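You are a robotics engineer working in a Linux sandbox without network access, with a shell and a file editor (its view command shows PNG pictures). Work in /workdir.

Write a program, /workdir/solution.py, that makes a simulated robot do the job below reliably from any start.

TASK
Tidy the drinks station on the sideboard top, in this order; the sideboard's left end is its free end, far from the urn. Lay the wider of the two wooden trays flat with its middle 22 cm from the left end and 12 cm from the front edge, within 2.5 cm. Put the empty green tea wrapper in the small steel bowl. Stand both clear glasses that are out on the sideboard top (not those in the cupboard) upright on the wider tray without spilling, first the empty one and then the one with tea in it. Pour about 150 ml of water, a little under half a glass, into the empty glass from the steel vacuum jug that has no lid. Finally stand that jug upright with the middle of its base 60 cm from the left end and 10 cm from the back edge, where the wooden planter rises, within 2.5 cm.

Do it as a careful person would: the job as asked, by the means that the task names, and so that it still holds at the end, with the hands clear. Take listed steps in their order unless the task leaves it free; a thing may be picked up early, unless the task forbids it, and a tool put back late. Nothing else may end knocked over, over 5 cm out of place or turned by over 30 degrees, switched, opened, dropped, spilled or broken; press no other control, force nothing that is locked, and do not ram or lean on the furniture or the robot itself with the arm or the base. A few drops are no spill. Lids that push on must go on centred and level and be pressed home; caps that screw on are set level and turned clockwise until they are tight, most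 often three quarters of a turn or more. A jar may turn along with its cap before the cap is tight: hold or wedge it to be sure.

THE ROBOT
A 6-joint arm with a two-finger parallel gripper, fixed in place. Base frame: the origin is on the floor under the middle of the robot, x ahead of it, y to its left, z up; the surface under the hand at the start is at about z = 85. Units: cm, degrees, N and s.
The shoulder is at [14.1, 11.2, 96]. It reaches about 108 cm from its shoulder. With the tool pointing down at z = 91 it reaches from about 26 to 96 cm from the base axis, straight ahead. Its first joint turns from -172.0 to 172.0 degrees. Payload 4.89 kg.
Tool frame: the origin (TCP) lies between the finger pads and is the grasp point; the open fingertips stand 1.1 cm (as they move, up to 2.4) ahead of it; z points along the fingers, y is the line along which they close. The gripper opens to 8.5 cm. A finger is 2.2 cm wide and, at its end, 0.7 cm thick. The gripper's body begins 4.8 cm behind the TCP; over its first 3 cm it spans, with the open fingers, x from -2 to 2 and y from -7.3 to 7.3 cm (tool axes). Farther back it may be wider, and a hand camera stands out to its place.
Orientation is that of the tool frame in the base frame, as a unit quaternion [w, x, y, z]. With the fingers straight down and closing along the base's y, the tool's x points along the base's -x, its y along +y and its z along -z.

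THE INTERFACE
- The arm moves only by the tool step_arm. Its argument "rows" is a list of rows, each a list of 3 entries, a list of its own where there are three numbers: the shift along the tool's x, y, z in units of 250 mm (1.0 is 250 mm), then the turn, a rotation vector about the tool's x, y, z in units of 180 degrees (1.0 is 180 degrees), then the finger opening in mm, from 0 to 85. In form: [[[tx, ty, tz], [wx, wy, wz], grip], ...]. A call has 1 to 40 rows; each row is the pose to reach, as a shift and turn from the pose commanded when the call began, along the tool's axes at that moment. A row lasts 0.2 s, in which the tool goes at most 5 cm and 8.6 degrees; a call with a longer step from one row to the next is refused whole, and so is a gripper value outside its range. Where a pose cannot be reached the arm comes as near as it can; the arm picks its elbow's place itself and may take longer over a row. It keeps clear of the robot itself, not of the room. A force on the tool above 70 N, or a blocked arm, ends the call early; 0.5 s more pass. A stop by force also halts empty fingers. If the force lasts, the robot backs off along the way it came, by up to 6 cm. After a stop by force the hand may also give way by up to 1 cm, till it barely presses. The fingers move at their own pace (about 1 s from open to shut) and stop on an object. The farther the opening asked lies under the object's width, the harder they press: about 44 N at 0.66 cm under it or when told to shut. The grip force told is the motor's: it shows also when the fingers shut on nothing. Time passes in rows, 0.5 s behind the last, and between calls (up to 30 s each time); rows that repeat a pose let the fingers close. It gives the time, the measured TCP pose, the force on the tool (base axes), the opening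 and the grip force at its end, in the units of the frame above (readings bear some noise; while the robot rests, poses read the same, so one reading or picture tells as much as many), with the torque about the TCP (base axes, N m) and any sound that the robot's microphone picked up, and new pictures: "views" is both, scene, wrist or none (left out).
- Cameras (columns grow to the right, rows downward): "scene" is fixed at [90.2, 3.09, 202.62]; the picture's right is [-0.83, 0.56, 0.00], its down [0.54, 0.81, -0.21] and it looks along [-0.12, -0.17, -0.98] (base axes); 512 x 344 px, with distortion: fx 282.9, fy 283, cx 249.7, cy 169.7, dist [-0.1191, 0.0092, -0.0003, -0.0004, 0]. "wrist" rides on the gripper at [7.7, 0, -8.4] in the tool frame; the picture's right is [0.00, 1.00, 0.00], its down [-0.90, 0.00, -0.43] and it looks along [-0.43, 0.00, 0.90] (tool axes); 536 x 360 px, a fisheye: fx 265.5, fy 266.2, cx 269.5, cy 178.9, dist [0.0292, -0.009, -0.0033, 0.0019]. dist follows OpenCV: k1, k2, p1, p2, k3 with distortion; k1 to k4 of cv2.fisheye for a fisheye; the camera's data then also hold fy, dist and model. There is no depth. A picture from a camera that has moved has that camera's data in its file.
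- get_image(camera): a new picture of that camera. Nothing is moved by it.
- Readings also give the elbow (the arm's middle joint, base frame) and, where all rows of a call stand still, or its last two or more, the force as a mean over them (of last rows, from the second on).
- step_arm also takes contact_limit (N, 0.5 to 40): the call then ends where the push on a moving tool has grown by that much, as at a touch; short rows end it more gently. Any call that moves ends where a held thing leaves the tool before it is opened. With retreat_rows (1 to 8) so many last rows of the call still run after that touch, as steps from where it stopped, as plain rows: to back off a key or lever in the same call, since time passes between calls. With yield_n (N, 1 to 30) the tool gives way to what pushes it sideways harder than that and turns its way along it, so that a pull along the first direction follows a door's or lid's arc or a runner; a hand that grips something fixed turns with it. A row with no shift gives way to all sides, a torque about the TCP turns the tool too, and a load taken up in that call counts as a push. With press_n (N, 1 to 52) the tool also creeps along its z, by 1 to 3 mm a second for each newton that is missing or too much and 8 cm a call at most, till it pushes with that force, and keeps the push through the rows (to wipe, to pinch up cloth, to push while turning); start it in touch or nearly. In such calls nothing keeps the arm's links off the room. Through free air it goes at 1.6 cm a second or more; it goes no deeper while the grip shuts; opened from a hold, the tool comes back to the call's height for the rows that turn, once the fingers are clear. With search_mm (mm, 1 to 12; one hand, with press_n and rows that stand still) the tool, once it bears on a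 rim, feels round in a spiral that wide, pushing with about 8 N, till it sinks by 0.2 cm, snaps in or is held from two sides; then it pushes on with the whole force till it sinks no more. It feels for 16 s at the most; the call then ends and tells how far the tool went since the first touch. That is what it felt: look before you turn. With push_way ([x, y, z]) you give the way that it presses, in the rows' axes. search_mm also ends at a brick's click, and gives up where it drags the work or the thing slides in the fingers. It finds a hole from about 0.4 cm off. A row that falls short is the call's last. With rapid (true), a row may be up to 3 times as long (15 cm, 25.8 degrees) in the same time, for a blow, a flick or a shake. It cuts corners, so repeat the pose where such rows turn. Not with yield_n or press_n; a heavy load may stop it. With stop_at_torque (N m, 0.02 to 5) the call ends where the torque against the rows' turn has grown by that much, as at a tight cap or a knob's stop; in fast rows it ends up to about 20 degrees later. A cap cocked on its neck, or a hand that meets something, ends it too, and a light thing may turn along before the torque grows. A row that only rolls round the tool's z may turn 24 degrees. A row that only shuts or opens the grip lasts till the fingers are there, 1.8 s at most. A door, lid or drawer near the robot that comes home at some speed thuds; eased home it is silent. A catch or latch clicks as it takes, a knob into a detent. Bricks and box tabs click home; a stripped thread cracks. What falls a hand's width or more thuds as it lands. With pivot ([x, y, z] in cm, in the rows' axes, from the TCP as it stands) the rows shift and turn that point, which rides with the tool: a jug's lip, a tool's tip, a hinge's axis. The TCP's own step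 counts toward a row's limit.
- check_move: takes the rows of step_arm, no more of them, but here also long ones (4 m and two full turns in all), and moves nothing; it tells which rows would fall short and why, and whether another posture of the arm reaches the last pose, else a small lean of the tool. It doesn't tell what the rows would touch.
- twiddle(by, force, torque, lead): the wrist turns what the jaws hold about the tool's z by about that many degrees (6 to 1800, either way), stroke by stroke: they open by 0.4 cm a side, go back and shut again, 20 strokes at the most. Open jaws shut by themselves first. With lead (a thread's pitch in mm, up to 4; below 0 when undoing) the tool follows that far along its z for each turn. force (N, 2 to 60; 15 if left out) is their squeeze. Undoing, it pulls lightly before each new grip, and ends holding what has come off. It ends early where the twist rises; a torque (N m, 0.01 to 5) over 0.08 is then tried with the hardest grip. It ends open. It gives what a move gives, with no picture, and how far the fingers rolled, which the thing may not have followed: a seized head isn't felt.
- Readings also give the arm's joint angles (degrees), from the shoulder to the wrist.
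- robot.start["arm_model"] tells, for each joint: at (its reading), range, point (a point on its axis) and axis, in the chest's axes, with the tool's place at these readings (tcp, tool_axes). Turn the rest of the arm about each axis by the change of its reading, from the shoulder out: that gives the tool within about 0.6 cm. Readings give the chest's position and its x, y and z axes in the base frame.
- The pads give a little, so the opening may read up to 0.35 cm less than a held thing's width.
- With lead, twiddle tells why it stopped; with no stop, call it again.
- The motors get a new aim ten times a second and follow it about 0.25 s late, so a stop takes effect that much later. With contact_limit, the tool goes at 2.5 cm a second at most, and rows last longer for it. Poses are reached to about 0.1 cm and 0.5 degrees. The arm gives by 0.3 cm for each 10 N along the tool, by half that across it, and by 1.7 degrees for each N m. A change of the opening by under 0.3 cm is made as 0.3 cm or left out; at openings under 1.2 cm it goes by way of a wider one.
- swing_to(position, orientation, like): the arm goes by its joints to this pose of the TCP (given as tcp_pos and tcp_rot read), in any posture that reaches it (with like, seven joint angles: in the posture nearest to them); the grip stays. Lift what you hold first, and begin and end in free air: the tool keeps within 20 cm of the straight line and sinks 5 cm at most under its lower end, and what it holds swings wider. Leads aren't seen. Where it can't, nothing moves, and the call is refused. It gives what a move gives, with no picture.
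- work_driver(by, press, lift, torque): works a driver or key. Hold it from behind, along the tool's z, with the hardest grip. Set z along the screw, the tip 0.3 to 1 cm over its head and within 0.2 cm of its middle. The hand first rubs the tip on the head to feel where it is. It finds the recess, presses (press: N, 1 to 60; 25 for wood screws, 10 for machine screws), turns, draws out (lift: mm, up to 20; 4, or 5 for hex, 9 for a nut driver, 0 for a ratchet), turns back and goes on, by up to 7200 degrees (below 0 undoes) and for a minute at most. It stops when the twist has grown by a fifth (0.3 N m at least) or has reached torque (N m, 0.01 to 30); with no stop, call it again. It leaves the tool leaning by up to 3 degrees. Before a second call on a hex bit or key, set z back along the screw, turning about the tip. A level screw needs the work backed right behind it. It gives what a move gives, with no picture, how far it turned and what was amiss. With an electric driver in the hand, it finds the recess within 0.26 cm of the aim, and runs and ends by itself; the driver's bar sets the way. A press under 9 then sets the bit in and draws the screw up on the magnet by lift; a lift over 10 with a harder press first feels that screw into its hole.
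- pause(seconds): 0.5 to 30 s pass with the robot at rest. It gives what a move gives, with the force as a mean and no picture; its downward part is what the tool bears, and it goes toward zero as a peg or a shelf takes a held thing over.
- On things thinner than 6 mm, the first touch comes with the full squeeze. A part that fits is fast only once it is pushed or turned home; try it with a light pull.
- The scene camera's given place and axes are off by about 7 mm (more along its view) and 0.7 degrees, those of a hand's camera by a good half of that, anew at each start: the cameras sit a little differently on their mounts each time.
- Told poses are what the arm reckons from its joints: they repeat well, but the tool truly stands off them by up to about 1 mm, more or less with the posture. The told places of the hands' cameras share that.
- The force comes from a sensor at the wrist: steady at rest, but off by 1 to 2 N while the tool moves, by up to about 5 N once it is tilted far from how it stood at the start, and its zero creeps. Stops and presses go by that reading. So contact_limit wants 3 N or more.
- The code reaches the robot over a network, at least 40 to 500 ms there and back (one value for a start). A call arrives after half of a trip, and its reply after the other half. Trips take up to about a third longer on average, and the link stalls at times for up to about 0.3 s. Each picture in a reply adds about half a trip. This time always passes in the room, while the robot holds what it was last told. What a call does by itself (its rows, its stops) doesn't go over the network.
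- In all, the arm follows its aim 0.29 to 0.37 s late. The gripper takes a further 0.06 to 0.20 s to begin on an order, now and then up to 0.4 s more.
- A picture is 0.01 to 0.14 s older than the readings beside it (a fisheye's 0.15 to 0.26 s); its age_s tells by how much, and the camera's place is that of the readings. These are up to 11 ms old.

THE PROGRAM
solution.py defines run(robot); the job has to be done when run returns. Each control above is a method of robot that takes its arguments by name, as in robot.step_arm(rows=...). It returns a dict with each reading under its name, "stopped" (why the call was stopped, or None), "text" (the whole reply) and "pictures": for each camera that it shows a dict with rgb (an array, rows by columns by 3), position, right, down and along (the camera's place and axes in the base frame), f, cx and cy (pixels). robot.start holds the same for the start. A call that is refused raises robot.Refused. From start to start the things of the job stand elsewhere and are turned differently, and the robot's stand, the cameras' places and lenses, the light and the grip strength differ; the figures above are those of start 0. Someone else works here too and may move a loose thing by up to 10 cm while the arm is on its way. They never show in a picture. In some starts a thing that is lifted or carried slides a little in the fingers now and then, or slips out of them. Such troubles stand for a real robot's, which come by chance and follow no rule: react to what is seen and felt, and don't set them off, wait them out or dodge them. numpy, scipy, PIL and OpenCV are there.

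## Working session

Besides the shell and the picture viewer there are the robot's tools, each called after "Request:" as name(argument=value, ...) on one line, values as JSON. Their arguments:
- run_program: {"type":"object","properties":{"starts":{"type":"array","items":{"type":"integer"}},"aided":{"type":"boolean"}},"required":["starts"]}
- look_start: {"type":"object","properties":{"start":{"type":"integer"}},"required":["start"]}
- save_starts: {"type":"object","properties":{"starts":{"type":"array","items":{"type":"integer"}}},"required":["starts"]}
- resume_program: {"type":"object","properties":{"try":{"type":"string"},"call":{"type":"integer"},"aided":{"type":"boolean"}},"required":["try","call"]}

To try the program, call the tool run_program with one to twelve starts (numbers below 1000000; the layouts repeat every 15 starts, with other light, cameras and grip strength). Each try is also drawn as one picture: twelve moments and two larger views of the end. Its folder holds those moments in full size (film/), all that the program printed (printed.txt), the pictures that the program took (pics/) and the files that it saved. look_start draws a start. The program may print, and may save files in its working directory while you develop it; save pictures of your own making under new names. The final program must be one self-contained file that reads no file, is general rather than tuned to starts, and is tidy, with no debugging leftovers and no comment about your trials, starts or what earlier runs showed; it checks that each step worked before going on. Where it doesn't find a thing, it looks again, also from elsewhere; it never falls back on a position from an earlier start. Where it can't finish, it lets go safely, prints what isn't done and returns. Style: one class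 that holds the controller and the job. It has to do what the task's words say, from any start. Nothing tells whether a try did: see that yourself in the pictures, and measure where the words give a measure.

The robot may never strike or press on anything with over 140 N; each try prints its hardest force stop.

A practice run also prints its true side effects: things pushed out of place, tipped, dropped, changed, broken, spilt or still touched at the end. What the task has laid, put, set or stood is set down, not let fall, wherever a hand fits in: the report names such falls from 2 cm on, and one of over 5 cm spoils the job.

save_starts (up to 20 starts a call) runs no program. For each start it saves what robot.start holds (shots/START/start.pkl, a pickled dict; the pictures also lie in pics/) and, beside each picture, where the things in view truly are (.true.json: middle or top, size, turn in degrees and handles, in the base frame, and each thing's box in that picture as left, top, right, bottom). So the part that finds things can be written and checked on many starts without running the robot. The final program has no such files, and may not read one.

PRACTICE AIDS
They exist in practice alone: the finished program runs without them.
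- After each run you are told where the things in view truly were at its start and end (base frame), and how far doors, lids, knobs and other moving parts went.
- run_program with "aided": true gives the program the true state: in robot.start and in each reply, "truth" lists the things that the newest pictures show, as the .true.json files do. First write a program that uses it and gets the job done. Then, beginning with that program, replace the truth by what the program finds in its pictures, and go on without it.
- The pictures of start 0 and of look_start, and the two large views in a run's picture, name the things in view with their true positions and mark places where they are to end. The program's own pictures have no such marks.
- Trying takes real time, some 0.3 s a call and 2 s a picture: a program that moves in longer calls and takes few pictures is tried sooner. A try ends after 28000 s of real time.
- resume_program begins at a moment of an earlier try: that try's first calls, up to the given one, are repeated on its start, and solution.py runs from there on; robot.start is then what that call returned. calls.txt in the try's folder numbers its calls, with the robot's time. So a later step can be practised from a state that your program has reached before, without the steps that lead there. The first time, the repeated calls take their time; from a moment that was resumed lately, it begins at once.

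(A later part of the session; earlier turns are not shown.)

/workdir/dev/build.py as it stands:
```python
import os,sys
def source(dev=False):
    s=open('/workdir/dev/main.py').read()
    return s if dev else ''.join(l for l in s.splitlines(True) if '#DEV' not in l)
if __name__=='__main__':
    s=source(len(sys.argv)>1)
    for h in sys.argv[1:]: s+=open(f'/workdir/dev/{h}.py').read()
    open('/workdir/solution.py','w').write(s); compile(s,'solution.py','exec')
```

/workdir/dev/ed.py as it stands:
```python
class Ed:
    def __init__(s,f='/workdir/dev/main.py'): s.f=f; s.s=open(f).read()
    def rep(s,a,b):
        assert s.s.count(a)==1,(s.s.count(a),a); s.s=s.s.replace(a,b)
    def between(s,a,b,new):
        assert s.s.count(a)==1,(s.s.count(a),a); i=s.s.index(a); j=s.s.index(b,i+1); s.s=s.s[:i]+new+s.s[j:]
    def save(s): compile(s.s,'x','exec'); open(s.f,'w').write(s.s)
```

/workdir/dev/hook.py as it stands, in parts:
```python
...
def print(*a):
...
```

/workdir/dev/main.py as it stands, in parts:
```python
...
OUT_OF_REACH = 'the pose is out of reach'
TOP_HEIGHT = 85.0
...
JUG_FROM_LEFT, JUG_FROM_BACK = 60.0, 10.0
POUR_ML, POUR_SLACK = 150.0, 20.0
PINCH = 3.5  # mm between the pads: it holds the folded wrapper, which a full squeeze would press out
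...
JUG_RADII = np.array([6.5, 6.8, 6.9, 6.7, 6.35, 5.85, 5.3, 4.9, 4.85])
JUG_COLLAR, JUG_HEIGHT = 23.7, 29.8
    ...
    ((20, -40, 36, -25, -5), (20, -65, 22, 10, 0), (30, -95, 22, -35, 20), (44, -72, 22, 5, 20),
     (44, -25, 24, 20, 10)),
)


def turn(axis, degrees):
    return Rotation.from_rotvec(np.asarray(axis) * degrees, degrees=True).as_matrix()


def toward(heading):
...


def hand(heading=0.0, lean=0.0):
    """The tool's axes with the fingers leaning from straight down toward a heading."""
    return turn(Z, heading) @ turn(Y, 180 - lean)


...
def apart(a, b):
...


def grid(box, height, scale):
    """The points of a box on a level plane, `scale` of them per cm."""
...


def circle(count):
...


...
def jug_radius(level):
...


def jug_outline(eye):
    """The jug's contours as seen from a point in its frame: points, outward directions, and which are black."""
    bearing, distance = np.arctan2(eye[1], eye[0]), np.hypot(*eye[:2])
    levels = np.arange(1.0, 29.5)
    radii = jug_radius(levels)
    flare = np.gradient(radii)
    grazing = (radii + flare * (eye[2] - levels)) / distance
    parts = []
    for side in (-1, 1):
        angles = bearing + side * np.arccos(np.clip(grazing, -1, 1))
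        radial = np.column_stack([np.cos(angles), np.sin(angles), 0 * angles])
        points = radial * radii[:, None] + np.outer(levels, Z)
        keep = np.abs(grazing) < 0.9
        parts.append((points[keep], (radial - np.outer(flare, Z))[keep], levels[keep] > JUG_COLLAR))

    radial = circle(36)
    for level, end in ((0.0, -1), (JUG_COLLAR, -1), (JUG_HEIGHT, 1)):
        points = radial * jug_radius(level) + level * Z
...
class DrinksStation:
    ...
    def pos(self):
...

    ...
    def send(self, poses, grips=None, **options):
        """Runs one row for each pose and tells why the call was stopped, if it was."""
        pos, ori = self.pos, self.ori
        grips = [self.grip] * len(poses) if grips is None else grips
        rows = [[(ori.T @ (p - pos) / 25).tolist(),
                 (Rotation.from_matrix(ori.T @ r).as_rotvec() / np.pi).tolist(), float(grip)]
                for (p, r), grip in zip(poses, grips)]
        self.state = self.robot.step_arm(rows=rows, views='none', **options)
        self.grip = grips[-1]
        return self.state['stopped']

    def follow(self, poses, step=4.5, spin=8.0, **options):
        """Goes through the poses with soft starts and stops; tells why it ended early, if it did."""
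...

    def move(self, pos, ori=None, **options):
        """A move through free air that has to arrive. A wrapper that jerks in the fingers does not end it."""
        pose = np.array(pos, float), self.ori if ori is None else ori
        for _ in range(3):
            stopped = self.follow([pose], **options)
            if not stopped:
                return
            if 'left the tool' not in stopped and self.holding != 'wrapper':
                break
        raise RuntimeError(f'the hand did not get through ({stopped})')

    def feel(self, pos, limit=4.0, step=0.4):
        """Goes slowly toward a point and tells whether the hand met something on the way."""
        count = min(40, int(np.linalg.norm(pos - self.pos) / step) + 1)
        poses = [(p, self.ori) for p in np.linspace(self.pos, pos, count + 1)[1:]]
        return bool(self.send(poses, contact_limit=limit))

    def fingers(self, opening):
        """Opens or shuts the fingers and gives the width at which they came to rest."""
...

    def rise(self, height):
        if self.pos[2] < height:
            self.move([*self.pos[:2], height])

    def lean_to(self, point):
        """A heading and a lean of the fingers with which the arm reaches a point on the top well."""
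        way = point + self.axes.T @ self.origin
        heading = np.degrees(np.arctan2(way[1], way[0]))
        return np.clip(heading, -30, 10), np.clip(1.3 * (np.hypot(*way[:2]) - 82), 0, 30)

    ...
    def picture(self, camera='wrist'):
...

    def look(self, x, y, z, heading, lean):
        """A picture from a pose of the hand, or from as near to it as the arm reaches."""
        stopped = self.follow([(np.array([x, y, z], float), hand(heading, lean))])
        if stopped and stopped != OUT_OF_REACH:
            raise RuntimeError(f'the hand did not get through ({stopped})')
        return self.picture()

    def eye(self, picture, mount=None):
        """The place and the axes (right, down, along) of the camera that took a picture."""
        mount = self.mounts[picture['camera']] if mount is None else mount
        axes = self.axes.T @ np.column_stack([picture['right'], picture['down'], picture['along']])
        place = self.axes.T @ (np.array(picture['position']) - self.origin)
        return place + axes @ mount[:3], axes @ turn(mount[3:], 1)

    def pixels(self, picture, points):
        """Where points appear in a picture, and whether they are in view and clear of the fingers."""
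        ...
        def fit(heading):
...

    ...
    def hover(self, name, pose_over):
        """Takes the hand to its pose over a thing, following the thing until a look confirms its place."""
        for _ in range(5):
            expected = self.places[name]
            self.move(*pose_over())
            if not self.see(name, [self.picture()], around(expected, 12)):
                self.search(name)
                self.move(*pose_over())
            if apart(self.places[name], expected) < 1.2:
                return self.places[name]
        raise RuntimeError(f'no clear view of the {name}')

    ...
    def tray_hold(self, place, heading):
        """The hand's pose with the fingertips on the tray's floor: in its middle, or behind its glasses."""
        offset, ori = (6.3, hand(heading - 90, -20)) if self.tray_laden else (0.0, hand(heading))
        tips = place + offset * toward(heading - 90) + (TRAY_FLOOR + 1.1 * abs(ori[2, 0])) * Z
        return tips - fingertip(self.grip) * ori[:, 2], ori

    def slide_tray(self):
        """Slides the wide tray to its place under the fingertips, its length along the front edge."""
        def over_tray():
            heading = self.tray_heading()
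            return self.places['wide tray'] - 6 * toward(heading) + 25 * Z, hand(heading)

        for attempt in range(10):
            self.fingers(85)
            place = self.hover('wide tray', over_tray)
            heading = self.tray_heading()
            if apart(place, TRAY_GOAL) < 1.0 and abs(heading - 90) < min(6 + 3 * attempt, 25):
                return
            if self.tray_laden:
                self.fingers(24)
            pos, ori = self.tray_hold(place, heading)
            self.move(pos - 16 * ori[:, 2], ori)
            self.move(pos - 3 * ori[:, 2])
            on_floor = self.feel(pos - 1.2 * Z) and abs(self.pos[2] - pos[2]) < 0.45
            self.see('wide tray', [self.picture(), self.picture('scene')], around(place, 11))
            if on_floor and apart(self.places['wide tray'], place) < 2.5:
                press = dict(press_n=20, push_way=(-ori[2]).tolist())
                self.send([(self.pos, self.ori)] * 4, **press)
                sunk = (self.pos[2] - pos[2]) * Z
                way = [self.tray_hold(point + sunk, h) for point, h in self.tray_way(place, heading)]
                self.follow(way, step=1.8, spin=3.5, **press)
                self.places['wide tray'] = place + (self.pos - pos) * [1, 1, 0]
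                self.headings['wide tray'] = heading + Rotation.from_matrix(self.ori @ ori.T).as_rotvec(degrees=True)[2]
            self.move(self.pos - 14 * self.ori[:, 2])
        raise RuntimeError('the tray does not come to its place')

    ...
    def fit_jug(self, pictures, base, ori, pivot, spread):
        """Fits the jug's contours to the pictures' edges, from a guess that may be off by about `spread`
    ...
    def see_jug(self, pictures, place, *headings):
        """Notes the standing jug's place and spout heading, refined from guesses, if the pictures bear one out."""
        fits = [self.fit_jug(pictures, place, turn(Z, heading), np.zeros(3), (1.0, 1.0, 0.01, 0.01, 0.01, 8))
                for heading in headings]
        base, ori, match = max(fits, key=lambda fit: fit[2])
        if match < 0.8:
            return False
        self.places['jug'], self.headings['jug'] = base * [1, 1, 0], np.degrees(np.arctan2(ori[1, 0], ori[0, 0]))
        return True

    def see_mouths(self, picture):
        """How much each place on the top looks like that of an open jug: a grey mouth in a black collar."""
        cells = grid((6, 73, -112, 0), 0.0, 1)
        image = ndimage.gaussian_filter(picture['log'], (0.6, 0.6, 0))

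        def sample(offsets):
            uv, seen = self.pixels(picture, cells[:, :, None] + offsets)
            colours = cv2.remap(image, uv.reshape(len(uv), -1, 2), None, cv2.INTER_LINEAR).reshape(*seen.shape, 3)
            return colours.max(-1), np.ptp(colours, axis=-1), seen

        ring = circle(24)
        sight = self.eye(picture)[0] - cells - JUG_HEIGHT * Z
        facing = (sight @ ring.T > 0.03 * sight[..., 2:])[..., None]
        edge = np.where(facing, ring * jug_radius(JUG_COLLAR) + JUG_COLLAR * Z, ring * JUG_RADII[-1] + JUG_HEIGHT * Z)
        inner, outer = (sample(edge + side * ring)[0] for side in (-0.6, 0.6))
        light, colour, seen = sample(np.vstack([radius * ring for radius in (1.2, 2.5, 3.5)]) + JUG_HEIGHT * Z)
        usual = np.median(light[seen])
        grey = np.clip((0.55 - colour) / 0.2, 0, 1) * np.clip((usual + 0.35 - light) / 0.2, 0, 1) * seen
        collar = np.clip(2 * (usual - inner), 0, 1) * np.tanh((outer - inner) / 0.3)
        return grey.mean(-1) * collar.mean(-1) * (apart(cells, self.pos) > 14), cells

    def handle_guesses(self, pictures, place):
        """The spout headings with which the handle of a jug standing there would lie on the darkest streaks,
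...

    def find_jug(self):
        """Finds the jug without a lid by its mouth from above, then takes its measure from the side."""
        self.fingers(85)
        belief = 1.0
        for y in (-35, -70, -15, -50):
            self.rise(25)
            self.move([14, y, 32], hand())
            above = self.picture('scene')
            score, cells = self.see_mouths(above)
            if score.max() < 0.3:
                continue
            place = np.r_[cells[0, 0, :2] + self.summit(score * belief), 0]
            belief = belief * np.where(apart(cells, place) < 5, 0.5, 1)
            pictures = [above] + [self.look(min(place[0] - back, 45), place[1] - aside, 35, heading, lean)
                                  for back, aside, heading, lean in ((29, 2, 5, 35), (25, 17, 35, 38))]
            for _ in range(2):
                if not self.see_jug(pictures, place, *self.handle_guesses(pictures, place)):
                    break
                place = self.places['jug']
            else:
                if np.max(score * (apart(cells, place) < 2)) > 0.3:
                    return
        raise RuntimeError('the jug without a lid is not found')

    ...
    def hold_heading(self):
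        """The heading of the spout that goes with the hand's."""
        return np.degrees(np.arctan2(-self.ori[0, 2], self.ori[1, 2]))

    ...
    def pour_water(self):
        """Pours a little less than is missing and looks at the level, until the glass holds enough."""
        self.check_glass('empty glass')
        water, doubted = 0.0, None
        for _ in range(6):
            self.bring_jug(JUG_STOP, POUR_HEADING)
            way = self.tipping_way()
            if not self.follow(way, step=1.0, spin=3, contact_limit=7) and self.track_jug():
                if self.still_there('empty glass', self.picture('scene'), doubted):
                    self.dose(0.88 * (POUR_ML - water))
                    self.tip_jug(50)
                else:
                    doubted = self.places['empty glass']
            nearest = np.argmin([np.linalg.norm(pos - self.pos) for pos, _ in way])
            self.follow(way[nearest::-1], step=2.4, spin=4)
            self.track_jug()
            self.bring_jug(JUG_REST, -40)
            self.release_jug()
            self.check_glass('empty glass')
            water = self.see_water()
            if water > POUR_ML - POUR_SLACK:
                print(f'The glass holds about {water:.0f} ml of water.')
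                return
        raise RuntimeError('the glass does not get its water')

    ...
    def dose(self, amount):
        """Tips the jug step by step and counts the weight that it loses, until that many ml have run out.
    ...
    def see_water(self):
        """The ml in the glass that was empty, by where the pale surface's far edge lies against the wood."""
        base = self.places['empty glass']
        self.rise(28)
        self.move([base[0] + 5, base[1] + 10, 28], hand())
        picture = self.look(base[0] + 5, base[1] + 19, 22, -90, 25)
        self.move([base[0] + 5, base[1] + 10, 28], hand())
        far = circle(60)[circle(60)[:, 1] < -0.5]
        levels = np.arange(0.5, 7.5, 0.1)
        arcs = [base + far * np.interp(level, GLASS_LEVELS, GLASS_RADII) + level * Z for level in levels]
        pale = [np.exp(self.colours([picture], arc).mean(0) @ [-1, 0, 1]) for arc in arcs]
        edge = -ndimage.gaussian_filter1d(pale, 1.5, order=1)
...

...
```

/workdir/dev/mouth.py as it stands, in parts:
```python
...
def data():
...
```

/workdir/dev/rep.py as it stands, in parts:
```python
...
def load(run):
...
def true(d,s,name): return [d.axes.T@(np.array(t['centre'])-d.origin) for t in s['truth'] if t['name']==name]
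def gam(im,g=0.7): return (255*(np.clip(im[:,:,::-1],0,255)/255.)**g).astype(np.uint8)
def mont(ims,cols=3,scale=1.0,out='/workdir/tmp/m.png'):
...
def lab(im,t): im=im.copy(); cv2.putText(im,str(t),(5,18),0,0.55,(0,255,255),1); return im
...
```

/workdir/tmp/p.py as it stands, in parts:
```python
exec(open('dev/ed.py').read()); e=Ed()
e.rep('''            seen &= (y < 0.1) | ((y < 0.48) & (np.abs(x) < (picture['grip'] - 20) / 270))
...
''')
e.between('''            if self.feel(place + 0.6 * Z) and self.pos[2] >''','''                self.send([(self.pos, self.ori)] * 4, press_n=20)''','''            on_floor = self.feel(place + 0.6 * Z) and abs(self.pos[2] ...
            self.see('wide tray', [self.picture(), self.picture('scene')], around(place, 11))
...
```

```bash
cd /workdir; tail -8 runs/026_start40/log.txt | cut -c1-200; tail -6 runs/026_start40/calls.txt; echo; tail -22 runs/026_start33/log.txt | cut -c1-200; python dev/rep.py 026_start33 97,98,99,100,101,102,103,104,105 3 0.9
```

```text
  39.6 see bowl 6 5 [ 20.48 -58.15] 0 err 0.12
  39.6 see tea glass 6 5 [ 43.29 -59.68] 0 err 0.10
  39.6 see empty glass 6 5 [ 45.22 -78.08] 0 err 0.07
  39.6 see wrapper 6 5 [ 12.65 -85.54] 15 err 0.74
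  49.0 see wide tray 11 1 [ 57.93 -30.94] 18 err 0.25
Stopped: the hand did not get through (the pose is out of reach). Not done: laying the wide tray; putting the wrapper in the bowl; standing the empty glass on the tray; standing the tea glass on the t
The hand may not be clear: the hand did not get through (the pose is out of reach).
end   51.8
22 39.8 s get_image
23 44.6 s step_arm
24 49.0 s step_arm
25 49.2 s get_image
26 50.7 s step_arm
27 51.8 s step_arm

 363.3 POUR hand 87.3 jug 88.3 total -6.4 rate 0.0 lip [ 0.2   1.89 10.85]
 367.4 POUR hand 88.8 jug 89.8 total 19.8 rate 5.7 lip [ 0.25  1.93 10.85]
 369.0 POUR hand 88.8 jug 89.8 total 30.2 rate 6.1 lip [ 0.25  1.93 10.85]
 370.6 POUR hand 88.8 jug 89.8 total 34.4 rate 4.8 lip [ 0.25  1.93 10.85]
 370.6 TRACK 86 [16.06 16.27 16.73] hd -95 tilt 89.5 m 1.49 w 1.57 errC [-0.07 -0.33 -0.12] true tilt 89 low 10.2
 372.8 POUR hand 88.8 jug 89.5 total 34.2 rate 1.0 lip [ 0.15  1.94 10.97]
 376.9 POUR hand 90.0 jug 90.8 total 77.3 rate 10.9 lip [ 0.05  2.02 10.87]
 378.5 POUR hand 90.0 jug 90.7 total 88.9 rate 9.2 lip [ 0.04  1.99 10.9 ]
 380.1 POUR hand 90.0 jug 90.9 total 99.5 rate 7.3 lip [ 0.02  2.04 10.87]
 381.7 POUR hand 90.0 jug 90.9 total 102.1 rate 4.5 lip [ 0.05  2.04 10.86]
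 381.7 TRACK 88 [16.   16.28 17.23] hd -95 tilt 90.5 m 1.50 w 1.57 errC [-0.01 -0.25 -0.07] true tilt 90 low 10.7
 383.9 POUR hand 90.0 jug 90.5 total 111.8 rate 3.3 lip [ 0.16  2.05 10.96]
 388.0 POUR hand 90.5 jug 90.9 total 134.7 rate 5.7 lip [ 0.18  1.91 10.86]
 399.9 TRACK 90 [ 36.24 -13.06   4.52] hd -97 tilt 6.3 m 1.41 w 1.68 errC [ 0.3  -0.27 -0.02] true tilt 6 low 3.9
 411.5 TRACK 92 [ 57.79 -13.61   2.02] hd -41 tilt 10.1 m 1.38 w 1.73 errC [ 0.21 -0.14 -0.33] true tilt 8 low 1.4
 420.0    stop [49.52 -6.69 18.42] w 1.73 F [2.8, 0.7, -4.4] stopped in row 18: the force on the tool changed by as 
 439.2 see wide tray 93 3 [ 12.26 -22.  ] 87 err 0.08
 439.2 see empty glass 93 3 [ 13.2  -15.24] 0 err 0.01
 450.8 EDGE 0.069 96
 450.8 HEFT 129
Stopped: the jug without a lid is not found. Not done: pouring the water; standing the jug in its place; the last check
end  469.0Traceback (most recent call last):
  File "/workdir/dev/rep.py", line 18, in <module>
    d,sh,P=load(sys.argv[1]); mont([lab(gam(P[int(i)]['rgb']),i) for i in sys.argv[2].split(',')],int(sys.argv[3]) if len(sys.argv)>3 else 3,float(sys.argv[4]) if len(sys.argv)>4 else 1)
                                            ~^^^^^^^^
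IndexError: list index out of range
```

View /workdir/runs/026_start40/film.png

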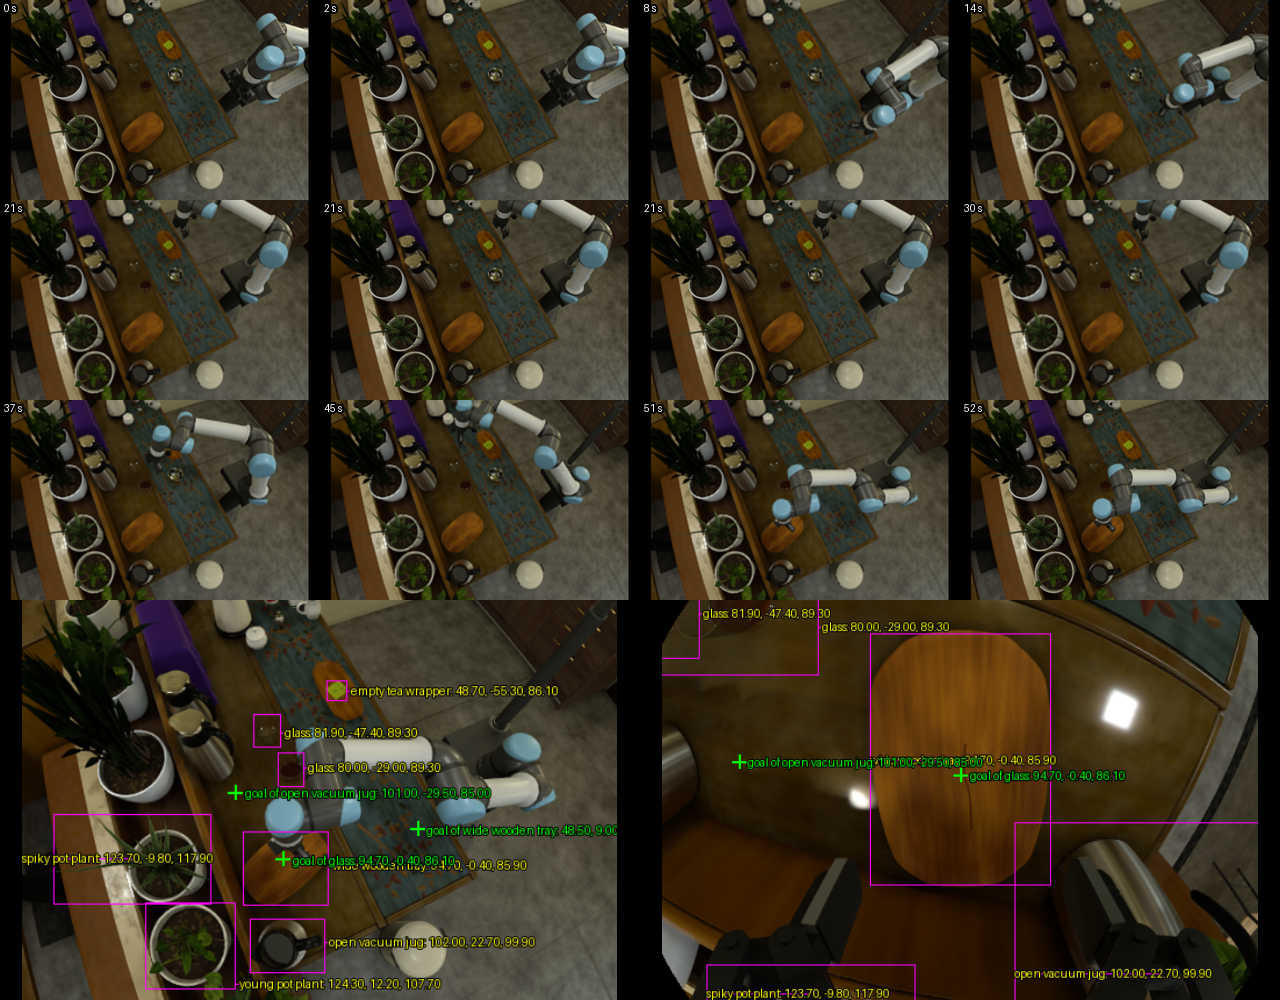

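```bash
cd /workdir; cat dev/mouth.py | head -40; cat > tmp/v.py <<'E'
exec(open('dev/rep.py').read().split("if __name__=='__main__':\n    d,")[0])
ims=[]
for run in sorted(glob.glob('runs/026*')):
    run=run.split('/')[1]
    d,sh,P=load(run); out=[]
    for i,s in enumerate(sh):
        if P[i]['camera']=='scene' and s['holding'] is None and abs(s['pos'][0]-14)<1 and abs(s['pos'][2]-32)<1:
            d.state={'tcp_pos':d.axes@s['pos']+d.origin}
            sc,cells=d.see_mouths(P[i]); t=true(d,s,'open vacuum jug')
            if not t: continue
            near=apart(cells,t[0])<5; out.append('%.2f/%.2f@%d,%d'%(sc[near].max(),sc[~near].max(),*t[0][:2]))
            if len(ims)<12 and (run.endswith('33') or run.endswith('43') or run.endswith('47')):
                uv,_=d.pixels(P[i],(t[0]+15*Z)[None]); u,v=uv[0].astype(int)
                im=cv2.getRectSubPix(gam(P[i]['rgb']),(70,70),(int(u),int(v)))
                ims.append(lab(cv2.resize(im,None,fx=4,fy=4,interpolation=cv2.INTER_CUBIC),f'{run} {i} {sc[near].max():.2f}'))
    print(run,*out)
mont(ims,6,1)
E
python tmp/v.py
```

```text
exec(open('/workdir/dev/rep.py').read().split("if __name__=='__main__':\n    d,")[0])
import json,os
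def data():
    for f in sorted(glob.glob('/workdir/shots/*/start.pkl'),key=lambda p:int(p.split('/')[-2])):
        s=pickle.load(open(f,'rb')); T=[]
        for g in glob.glob(os.path.dirname(f)+'/**/*.true.json',recursive=True):
            j=json.load(open(g)); T+=j if isinstance(j,list) else j.get('things',[])
        top=[t for t in T if t['name']=='sideboard top']
        if not top: continue
        d=DrinksStation(Fake()); d.state=s; d.origin=np.r_[np.array(top[0]['top'][:2])+[-37.4,98.5],85]
        p=dict(s['pictures']['scene'],camera='scene',grip=85); p['log']=np.log(p['rgb'].astype(np.float32)+10)
        yield 's'+f.split('/')[-2],d,p,np.array([67.5,-8.5,0])
    for f in sorted(glob.glob('/workdir/runs/02[034-9]*/shots.pkl')+glob.glob('/workdir/runs/018*/shots.pkl')):
        d,sh,P=load(f.split('/')[-2]); seen=[]
        for i,s in enumerate(sh):
            T=[t for t in s['truth'] if t['name']=='open vacuum jug' and 'handles' in t]
            if P[i]['camera']=='scene' and not s['holding'] and abs(s['pos'][0]-14)<.5 and abs(s['pos'][2]-30)<.5 and T:
                c,h=[d.axes.T@(np.array(v)-d.origin)*[1,1,0] for v in (T[0]['centre'],T[0]['handles'][0])]
                c=c+2.23*(c-h)/np.linalg.norm(c-h)
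                if any(apart(c,q)<3 for q in seen): continue
                seen.append(c); d.state=dict(tcp_pos=d.origin+d.axes@s['pos']); yield f.split('/')[-2]+':%d'%i,d,P[i],c
def report(fn):
    R=[]
    for n,d,p,c in data():
        sc,cells=fn(d,p); near=apart(cells,c)<5; k=np.where(near,sc,0).argmax(); o=np.where(apart(cells,c)>8,sc,0).argmax()
        R.append((n,sc.flat[k],apart(cells.reshape(-1,3)[k],c),sc.flat[o],cells.reshape(-1,3)[o][:2]))
    A=np.array([r[1:4] for r in R]); print(len(R),'true pct',np.percentile(A[:,0],[0,5,20,50]),'err',np.percentile(A[:,1],[50,90,97,100]),'other',np.percentile(A[:,2],[50,90,100]))
    for r in sorted(R,key=lambda r:r[1]-r[3])[:5]+sorted(R,key=lambda r:-r[2])[:2]: print('  %s %.2f err %.1f other %.2f %s'%r)
if __name__=='__main__': report(lambda d,p:d.see_mouths(p))
026_start21 0.58/0.29@65,-8 0.52/0.26@56,-12 0.57/0.27@56,-12 0.58/0.32@65,-57
026_start31 0.73/0.35@65,-7 0.65/0.36@56,-12 0.65/0.47@65,-57
026_start33 0.39/0.22@65,-7 0.27/0.22@55,-11 0.28/0.19@55,-11 0.27/0.20@55,-11 0.28/0.21@55,-11
026_start40
026_start41 0.68/0.29@65,-7 0.58/0.28@23,-2 0.62/0.19@56,-11 0.60/0.33@65,-57
026_start42 0.74/0.34@65,-8 0.74/0.34@57,-12 0.87/0.34@64,-57
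026_start43 0.71/0.41@65,-7 0.65/0.37@56,-12 0.70/0.37@65,-57
026_start44 0.69/0.40@65,-7 0.71/0.39@56,-13 0.87/0.50@64,-57
026_start45 0.84/0.36@65,-7 0.68/0.36@56,-12 0.69/0.37@56,-12 0.69/0.35@56,-12 0.74/0.39@64,-58
026_start46 0.78/0.36@65,-8 0.72/0.36@55,-12 0.80/0.33@55,-12 0.63/0.41@65,-57
026_start47 0.55/0.34@65,-7 0.64/0.34@56,-12 0.58/0.38@65,-57
026_start49 0.77/0.33@65,-8 0.68/0.31@56,-12 0.78/0.47@64,-57
```

View /workdir/tmp/m.png

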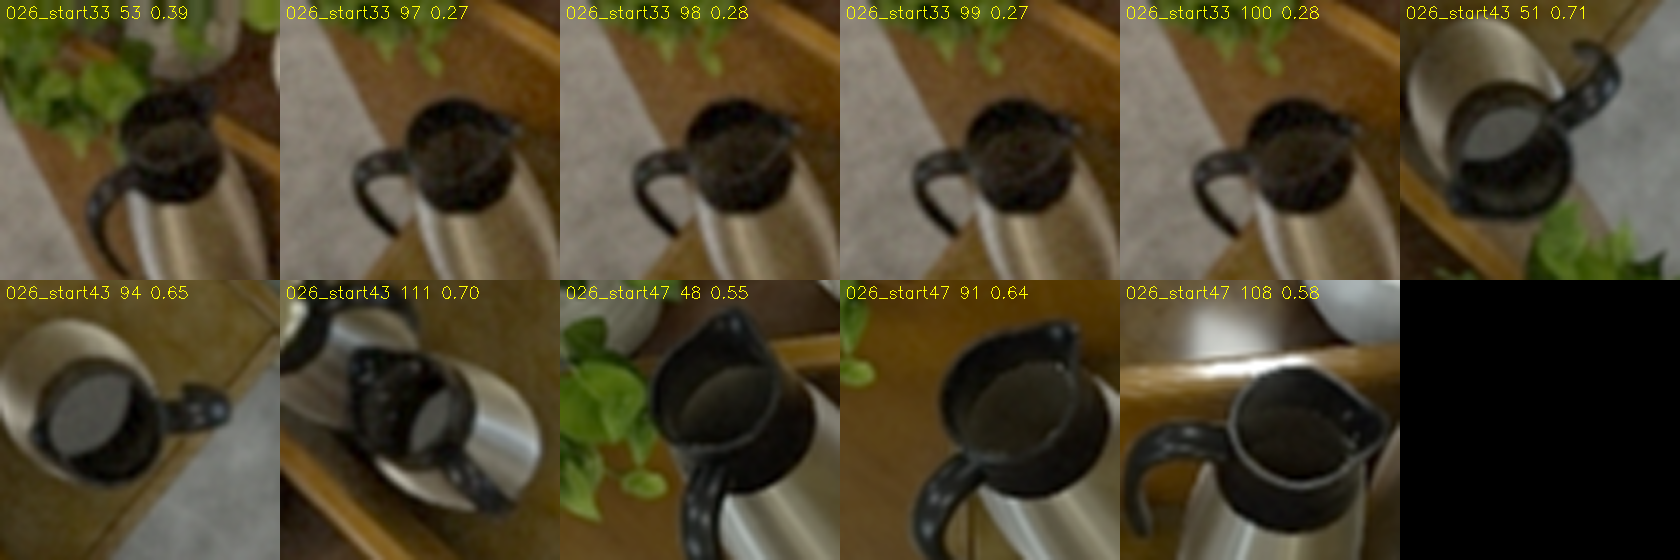

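```bash
cd /workdir; sed -i "s/abs(s\['pos'\]\[2\]-30)<.5/abs(s['pos'][2]-31)<1.5/" dev/mouth.py; cat > tmp/mo.py <<'E'
exec(open('dev/mouth.py').read().split("def report")[0])
D=list(data()); print(len(D))
def mouths(self,picture,mode):
        cells = grid((6, 73, -112, 0), 0.0, 1)
        image = ndimage.gaussian_filter(picture['log'], (0.6, 0.6, 0))
        if mode in (1,3):
            floor=np.median(self.colours([picture], grid((-45,-10,-60,40),-TOP_HEIGHT,0.3).reshape(-1,3)),0); self.floor=floor-floor.mean()
            image=image-np.float32(floor-floor.mean())*0.6
        def sample(offsets):
            uv, seen = self.pixels(picture, cells[:, :, None] + offsets)
            colours = cv2.remap(image, uv.reshape(len(uv), -1, 2), None, cv2.INTER_LINEAR).reshape(*seen.shape, 3)
            return colours.max(-1), np.ptp(colours, axis=-1), seen
        ring = circle(24)
        sight = self.eye(picture)[0] - cells - JUG_HEIGHT * Z
        facing = (sight @ ring.T > 0.03 * sight[..., 2:])[..., None]
        edge = np.where(facing, ring * jug_radius(JUG_COLLAR) + JUG_COLLAR * Z, ring * JUG_RADII[-1] + JUG_HEIGHT * Z)
        inner, outer = (sample(edge + side * ring)[0] for side in (-0.6, 0.6))
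        light, colour, seen = sample(np.vstack([radius * ring for radius in (1.2, 2.5, 3.5)]) + JUG_HEIGHT * Z)
        usual = np.median(light[seen])
        grey = np.clip((0.55 - colour) / 0.2, 0, 1) * np.clip((usual + 0.35 - light) / 0.2, 0, 1) * seen
        if mode in (2,3): grey=np.maximum(grey,np.clip((usual-0.5-light)/0.2,0,1)*seen)
        collar = np.clip(2 * (usual - inner), 0, 1) * np.tanh((outer - inner) / 0.3)
        return grey.mean(-1) * collar.mean(-1) * (apart(cells, self.pos) > 14), cells
for mode in range(4):
    R=[]
    for n,d,p,c in D:
        sc,cells=mouths(d,p,mode); near=apart(cells,c)<5; k=np.where(near,sc,0).argmax(); o=np.where(apart(cells,c)>8,sc,0).argmax()
        lid=np.where((apart(cells,[67.7,-75,0])<6)|(apart(cells,[67.7,-91,0])<6),sc,0).max()
        R.append((n,sc.flat[k],apart(cells.reshape(-1,3)[k],c),sc.flat[o],lid,cells.reshape(-1,3)[o][:2]))
    A=np.array([r[1:5] for r in R]); print('mode',mode,'true pct',np.percentile(A[:,0],[0,5,20,50]),'err',np.percentile(A[:,1],[50,90,97,100]),'other',np.percentile(A[:,2],[50,90,100]),'lid',np.percentile(A[:,3],[50,90,100]))
    for r in sorted(R,key=lambda r:r[1]-r[3])[:3]: print('  %s %.2f err %.1f other %.2f lid %.2f %s'%r)
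E
python tmp/mo.py
```

```text
102
mode 0 true pct [0.27 0.55 0.61 0.68] err [0.71 1.5  1.58 2.92] other [0.35 0.45 0.62] lid [0.12 0.21 0.33]
  s18 0.61 err 1.6 other 0.62 lid 0.21 [  7. -33.]
  026_start33:97 0.27 err 1.6 other 0.22 lid 0.10 [ 64. -85.]
  s2 0.60 err 1.6 other 0.51 lid 0.23 [ 10. -37.]
mode 1 true pct [0.53 0.58 0.65 0.71] err [0.71 1.55 1.58 2.92] other [0.37 0.46 0.62] lid [0.17 0.25 0.34]
  s18 0.61 err 1.6 other 0.62 lid 0.23 [  7. -33.]
  s2 0.62 err 2.9 other 0.52 lid 0.25 [ 10. -37.]
  026_start47:48 0.53 err 0.8 other 0.40 lid 0.20 [ 63. -82.]
mode 2 true pct [0.55 0.6  0.66 0.72] err [0.69 1.49 1.58 2.92] other [0.36 0.45 0.62] lid [0.14 0.23 0.35]
  s18 0.61 err 1.6 other 0.62 lid 0.24 [  7. -33.]
  s2 0.63 err 1.6 other 0.51 lid 0.24 [ 10. -37.]
  026_start47:48 0.55 err 0.8 other 0.42 lid 0.20 [ 63. -82.]
mode 3 true pct [0.53 0.58 0.65 0.71] err [0.71 1.55 1.58 2.92] other [0.39 0.47 0.62] lid [0.18 0.25 0.35]
  s18 0.61 err 1.6 other 0.62 lid 0.25 [  7. -33.]
  026_start47:48 0.53 err 0.8 other 0.43 lid 0.22 [ 63. -82.]
  026_start47:108 0.55 err 1.0 other 0.44 lid 0.18 [ 63. -82.]
```

```bash
cd /workdir; grep -E "TRACK|POUR" runs/026_start47/log.txt | sed -n 3,40p | cut -c1-110; python - <<'E'
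exec(open('/workdir/dev/rep.py').read().split("if __name__=='__main__':\n    d,")[0])
d,sh,P=load('026_start47'); ids=[i for i,s in enumerate(sh) if s['holding']=='jug' and s['ori'][2,2]<0 and s['pos'][2]>25][-4:]
mont([lab(gam(cv2.resize(P[i]['rgb'],(536,360))),i) for i in ids],2,1.2)
E
```

```text
 316.3 TRACK 60 [15.3  18.12  8.  ] hd -96 tilt 46.1 m 1.24 w 1.51 errC [ 0.09 -0.02 -0.06] true tilt 46 low 3
 319.8 TRACK 63 [15.43 15.98  8.58] hd -95 tilt 60.0 m 1.17 w 1.51 errC [ 0.04  0.26 -0.23] true tilt 60 low 3
 326.6 POUR hand 79.4 jug 79.7 total 7.1 rate 4.2 lip [ 0.22  2.04 10.72]
 326.6 TRACK 65 [15.68 16.66 11.53] hd -97 tilt 79.8 m 1.24 w 1.51 errC [-0.04 -0.21  0.06] true tilt 80 low 5
 329.1 POUR hand 79.4 jug 79.8 total 7.8 rate 1.8 lip [-0.85  1.52 10.89]
 333.6 POUR hand 80.9 jug 80.9 total 9.6 rate 0.6 lip [ 0.12  1.96 10.84]
 333.6 TRACK 67 [16.56 16.83 12.17] hd -96 tilt 81.5 m 1.27 w 1.51 errC [-0.06 -0.59  0.07] true tilt 81 low 5
 336.1 POUR hand 80.9 jug 81.5 total 5.7 rate 0.0 lip [ 0.29  1.69 10.62]
 340.6 POUR hand 82.4 jug 83.1 total -4.3 rate 0.0 lip [ 0.18  2.05 10.87]
 340.6 TRACK 69 [16.44 17.05 13.25] hd -96 tilt 83.1 m 1.25 w 1.51 errC [ 0.02 -0.58  0.06] true tilt 83 low 6
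 343.1 POUR hand 82.4 jug 83.1 total -1.3 rate 0.3 lip [ 0.23  1.96 10.88]
 347.5 POUR hand 83.9 jug 84.7 total -5.0 rate 0.0 lip [ 0.21  2.01 10.87]
 347.5 TRACK 71 [16.39 17.02 14.04] hd -96 tilt 84.6 m 1.26 w 1.51 errC [-0.04 -0.61  0.05] true tilt 84 low 7
 350.0 POUR hand 83.9 jug 84.6 total -2.0 rate 0.0 lip [ 0.21  2.01 10.85]
 354.4 POUR hand 85.4 jug 86.0 total 2.6 rate 0.6 lip [ 0.13  2.02 10.86]
 354.4 TRACK 73 [16.27 16.9  14.75] hd -95 tilt 85.9 m 1.21 w 1.51 errC [ 0.01 -0.62  0.04] true tilt 85 low 8
 356.9 POUR hand 85.4 jug 85.9 total 0.9 rate 0.0 lip [ 0.18  1.94 10.91]
 361.3 POUR hand 86.9 jug 87.4 total -1.5 rate 0.0 lip [ 0.21  1.93 10.84]
 361.3 TRACK 75 [16.47 16.8  15.46] hd -96 tilt 87.3 m 1.24 w 1.51 errC [-0.04 -0.59 -0.02] true tilt 87 low 8
 363.8 POUR hand 86.9 jug 87.3 total -1.1 rate 0.0 lip [ 0.16  1.98 10.87]
 368.2 POUR hand 88.4 jug 89.0 total 4.5 rate 0.6 lip [ 0.2   2.03 10.86]
 368.2 TRACK 77 [16.2  16.8  16.23] hd -95 tilt 88.7 m 1.29 w 1.51 errC [-0.03 -0.56  0.  ] true tilt 88 low 9
 370.6 POUR hand 88.4 jug 88.7 total 8.2 rate 1.0 lip [ 0.27  2.06 10.93]
 375.0 POUR hand 89.9 jug 90.0 total 36.7 rate 10.2 lip [ 0.04  2.   10.87]
 376.7 POUR hand 89.9 jug 90.0 total 45.5 rate 8.1 lip [ 0.04  2.   10.87]
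 378.4 POUR hand 89.9 jug 90.0 total 54.1 rate 5.7 lip [ 0.04  2.   10.87]
 380.1 POUR hand 89.9 jug 90.0 total 57.0 rate 3.9 lip [ 0.04  2.   10.87]
 380.1 TRACK 79 [16.22 16.53 16.87] hd -95 tilt 90.3 m 1.31 w 1.51 errC [ 0.02 -0.6  -0.08] true tilt 90 low 1
 382.6 POUR hand 89.9 jug 90.3 total 65.9 rate 3.2 lip [ 0.18  1.96 10.74]
 387.1 POUR hand 90.8 jug 91.4 total 104.9 rate 9.6 lip [ 0.31  2.09 10.77]
 388.8 POUR hand 90.8 jug 91.4 total 113.9 rate 7.5 lip [ 0.31  2.09 10.77]
 390.5 POUR hand 90.8 jug 91.4 total 121.7 rate 4.8 lip [ 0.31  2.09 10.77]
 390.5 TRACK 81 [15.89 16.5  17.54] hd -94 tilt 91.6 m 1.31 w 1.51 errC [-0.   -0.6  -0.06] true tilt 91 low 1
 393.0 POUR hand 90.8 jug 91.6 total 129.9 rate 3.9 lip [ 0.94  1.99 10.7 ]
 403.8 TRACK 83 [ 33.18 -11.18   4.9 ] hd -96 tilt 1.7 m 1.37 w 1.51 errC [ 0.11 -0.15  0.43] true tilt 2 low 
 416.8 TRACK 85 [ 58.84 -13.9    2.03] hd -36 tilt 2.9 m 1.34 w 1.51 errC [ 0.16 -0.1   0.18] true tilt 2 low 
 498.7 TRACK 99 [ 58.03 -13.71   4.23] hd -40 tilt 2.5 m 1.30 w 1.51 errC [ 0.24 -0.05 -0.01] true tilt 1 low 
 519.5 TRACK 101 [ 61.6  -49.93   2.22] hd -86 tilt 2.8 m 1.30 w 1.51 errC [ 0.06 -0.19  0.08] true tilt 1 low
```

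View /workdir/tmp/m.png

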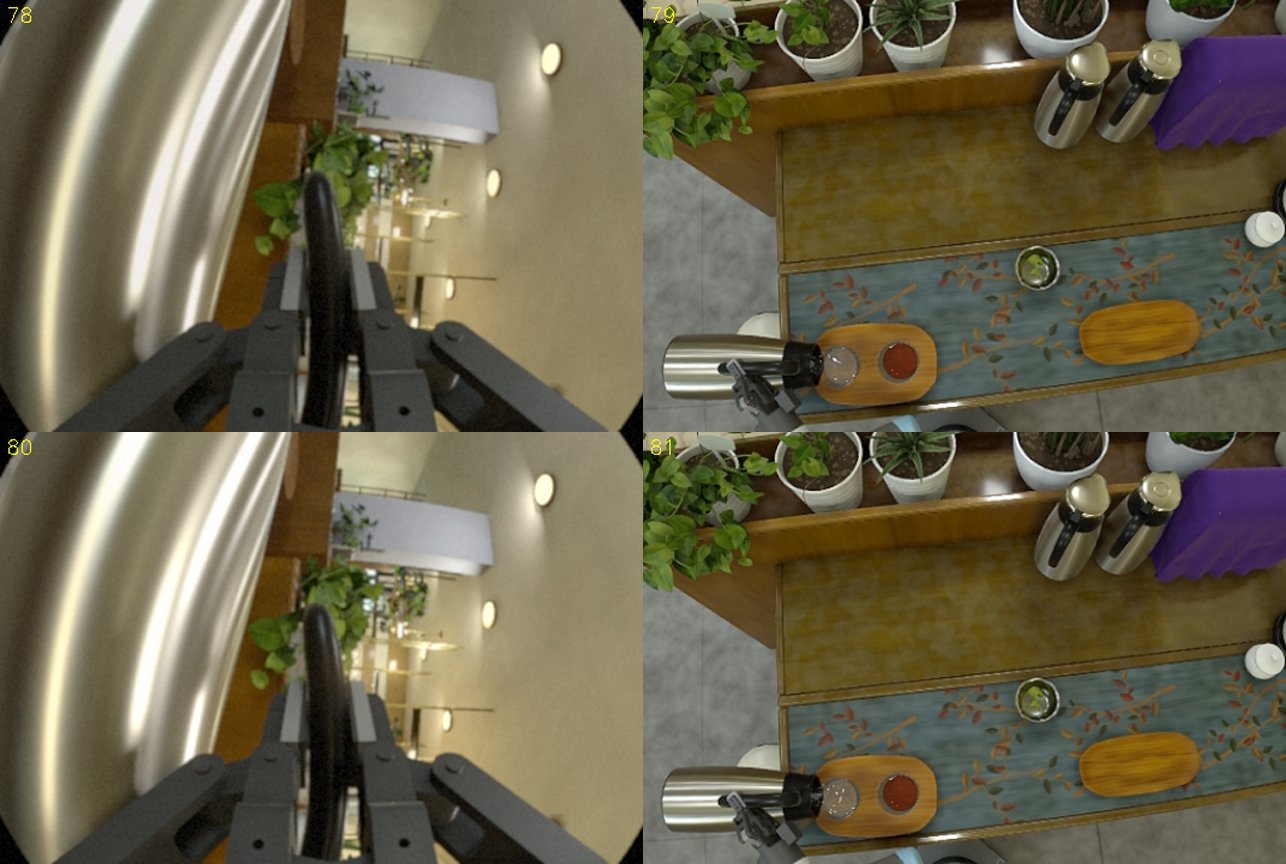

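```bash
cd /workdir; grep -E "TRACK|SEEJUG" runs/026_start41/log.txt | tail -7 | cut -c1-130; cat > tmp/v.py <<'E'
exec(open('dev/rep.py').read().split("if __name__=='__main__':\n    d,")[0])
d,sh,P=load('026_start41'); pics=P[153:156]; place=np.array([64,-59.5,0])
d.headings['jug']=-90
g=d.handle_guesses(pics,place); print(g)
for h in list(g)+[-110,-118]:
    b,o,m=d.fit_jug(pics,place,turn(Z,h),np.zeros(3),(1,1,.01,.01,.01,8)); print(h,b,np.degrees(np.arctan2(o[1,0],o[0,0])).round(),round(m,2))
mont([lab(gam(cv2.resize(p['rgb'],(536,360))),i) for i,p in enumerate(pics)],3,1.0)
E
python tmp/v.py
```

```text
 814.8 TRACK 144 [ 54.61 -11.74   2.62] hd -53 tilt 11.3 m 1.51 w 1.85 errC [ 0.3  -0.19 -0.35] true tilt 9 low 1.9
 838.9 TRACK 146 [ 61.37 -50.22   3.44] hd -88 tilt 10.4 m 1.20 w 1.85 errC [ 0.09 -0.18 -0.24] true tilt 10 low 2.5
 843.1 TRACK 148 [ 60.16 -48.49   2.7 ] hd -91 tilt 5.3 m 1.18 w 2.08 errC [-0.01 -0.25  0.02] true tilt 4 low 2.2
 850.4 TRACK 150 [ 64.03 -59.25   2.22] hd -95 tilt 2.6 m 1.10 w 2.15 errC [-0.14 -0.22  0.31] true tilt 2 low 1.7
 853.8 TRACK 152 [ 64.26 -59.71   1.39] hd -95 tilt 1.6 m 1.22 w 2.24 errC [-0.08 -0.23  0.61] true tilt 1 low 0.6
 893.0 SEEJUG 155 [ 64.02 -59.46   0.  ] hd 68 tilt 0.0 m 0.99 w 8.51 errC [-1.85 -4.15 -0.  ] true tilt 0 low 0.0
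 893.0 SEEJUG 155 [ 63.99 -59.45  -0.  ] hd 69 tilt 0.0 m 0.99 w 8.51 errC [-1.88 -4.14 -0.  ] true tilt 0 low 0.0
[np.int64(69), np.int64(-123), np.int64(123), np.int64(162), -90]
69 [ 63.97 -59.45  -0.01] 68.0 0.98
-123 [ 63.93 -59.51   0.  ] -119.0 0.99
123 [ 63.94 -59.51   0.  ] 128.0 0.91
162 [ 63.95 -59.48  -0.  ] 157.0 0.87
-90 [ 63.93 -59.53   0.  ] -94.0 0.9
-110 [ 63.93 -59.53  -0.  ] -119.0 0.99
-118 [ 63.92 -59.49   0.  ] -119.0 0.99
```

View /workdir/tmp/m.png

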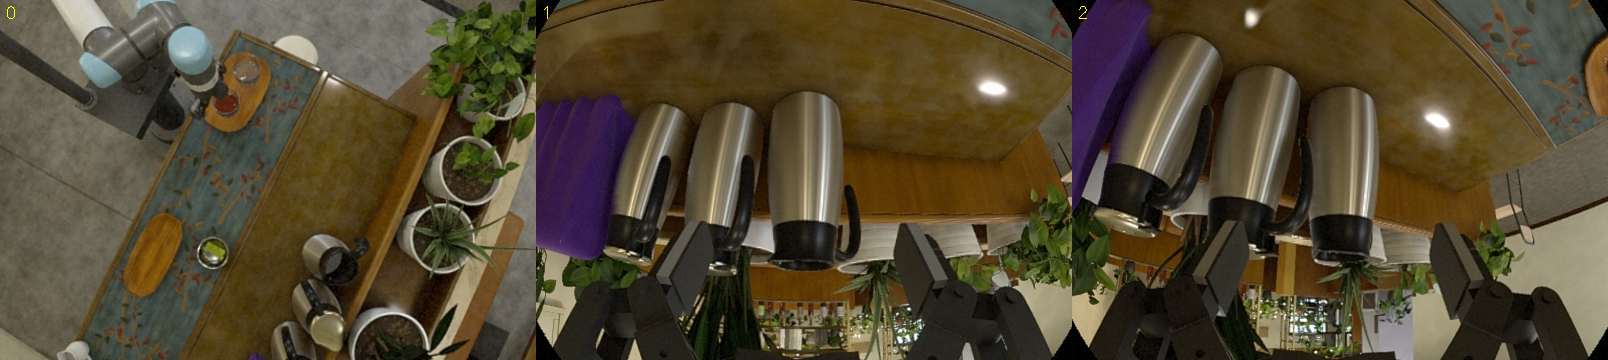

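```bash
cd /workdir; cp dev/main.py dev/main_v2.py; cat > tmp/e.py <<'E'
exec(open('dev/ed.py').read()); e=Ed()
# pressing is always straight down
e.rep('''        self.state = self.robot.step_arm(rows=rows, views='none', **options)''','''        if 'press_n' in options:
            options['push_way'] = (-ori[2]).tolist()  # straight down
        self.state = self.robot.step_arm(rows=rows, views='none', **options)''')
e.rep('''                press = dict(press_n=20, push_way=(-ori[2]).tolist())
                self.send([(self.pos, self.ori)] * 4, **press)''','''                self.send([(self.pos, self.ori)] * 4, press_n=20)''')
e.rep("self.follow(way, step=1.8, spin=3.5, **press)","self.follow(way, step=1.8, spin=3.5, press_n=20)")
e.rep("(0.0, hand(heading))\n","(0.0, hand(heading, self.lean_to(place)[1]))\n")
e.rep('''self.headings['wide tray'] = heading + Rotation.from_matrix(self.ori @ ori.T).as_rotvec(degrees=True)[2]''',
      '''self.headings['wide tray'] = heading + bearing(self.ori[:, 1]) - bearing(ori[:, 1])''')
e.rep('''def hand(heading=0.0''','''def bearing(way):
    return np.degrees(np.arctan2(way[1], way[0]))


def hand(heading=0.0''')
e.rep('''    bearing, distance = np.arctan2(eye[1], eye[0]), np.hypot(*eye[:2])
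''','')
e.rep("(eye[2] - levels)) / distance","(eye[2] - levels)) / np.hypot(*eye[:2])")
e.rep("angles = bearing + side","angles = np.radians(bearing(eye)) + side")
e.rep('''        heading = np.degrees(np.arctan2(way[1], way[0]))
        return np.clip(heading, -30, 10)''','''        return np.clip(bearing(way), -30, 10)''')
# tolerant moves
e.between('    def move(self','    def feel(self','''    def move(self, pos, ori=None, roughly=False, **options):
        """A move through free air that has to arrive or, roughly, to come as near as the arm reaches.
        A wrapper that jerks in the fingers does not end it."""
        pose = np.array(pos, float), self.ori if ori is None else ori
        for _ in range(3):
            stopped = self.follow([pose], **options)
            if not stopped or roughly and stopped == OUT_OF_REACH:
                return
            if 'left the tool' not in stopped and self.holding != 'wrapper':
                break
        raise RuntimeError(f'the hand did not get through ({stopped})')

''')
e.rep("self.move([*self.pos[:2], height])","self.move([*self.pos[:2], height], roughly=True)")
e.between('    def look(self','    def eye(self','''    def look(self, x, y, z, heading, lean, camera='wrist'):
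        self.move([x, y, z], hand(heading, lean), roughly=True)
        return self.picture(camera)

''')
e.rep('''            self.move(*pose_over())
            if not self.see''','''            self.move(*pose_over(), roughly=True)
            if not self.see''')
e.rep('''                self.move(*pose_over())
            if apart''','''                self.move(*pose_over(), roughly=True)
            if apart''')
# jug
e.rep('''        base, ori, match = max(fits, key=lambda fit: fit[2])
        if match < 0.8:
            return False
        self.places['jug'], self.headings['jug'] = base * [1, 1, 0], np.degrees(np.arctan2(ori[1, 0], ori[0, 0]))''',
'''        expected = toward(self.headings.get('jug', 0))  # decides between fits that are about as good
        base, ori, match = max(fits, key=lambda fit: fit[2] + 0.05 * fit[1][:, 0] @ expected)
        if match < 0.8:
            return False
        self.places['jug'], self.headings['jug'] = base * [1, 1, 0], bearing(ori[:, 0])''')
e.rep("a grey mouth in a black collar","a grey or dark mouth in a black collar")
e.rep('''(usual + 0.35 - light) / 0.2, 0, 1) * seen
''','''(usual + 0.35 - light) / 0.2, 0, 1)
        mouth = np.maximum(grey, np.clip((usual - 0.5 - light) / 0.2, 0, 1)) * seen
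''')
e.rep("return grey.mean(-1) * collar","return mouth.mean(-1) * collar")
e.rep('''        for y in (-35, -70, -15, -50):
            self.rise(25)
            self.move([14, y, 32], hand())
            above = self.picture('scene')
''','''        for lookout in JUG_LOOKOUTS:
            self.rise(25)
            above = self.look(*lookout)
''')
e.rep('''     (44, -25, 24, 20, 10)),
)
''','''     (44, -25, 24, 20, 10)),
)
# The same, with the camera, for a look into the jugs from above.
JUG_LOOKOUTS = ((14, -35, 32, 0, 0, 'scene'), (14, -70, 32, 0, 0, 'scene'), (36, -18, 50, 0, 15, 'wrist'),
                (36, -52, 50, 0, 15, 'wrist'), (14, -25, 32, 0, 0, 'scene'))
''')
e.rep("(apart(cells, place) < 2)) > 0.3:","(apart(cells, place) < 2)) > 0.35:")
e.rep("return np.degrees(np.arctan2(-self.ori[0, 2], self.ori[1, 2]))","return bearing(self.ori[:, 2]) - 90")
# pour
e.rep("POUR_SLACK = 150.0, 20.0","POUR_SLACK = 150.0, 25.0")
e.rep("Pours a little less than is missing and looks at the level, until the glass holds enough.","Pours what is missing by weight and looks at the level, until the glass holds enough.")
e.rep("self.dose(0.88 * (POUR_ML - water))","self.dose(POUR_ML - water)")
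e.rep('''        self.rise(28)
        self.move([base[0] + 5, base[1] + 10, 28], hand())
        picture''','''        self.rise(28)
        self.fingers(85)
        self.move([base[0] + 5, base[1] + 10, 28], hand())
        picture''')
e.save()
E
python tmp/e.py; python dev/build.py hook; grep -n "arctan2" dev/main.py
```

```text
65:    return np.degrees(np.arctan2(way[1], way[0]))
325:            angle = np.arctan2(off, z)
```

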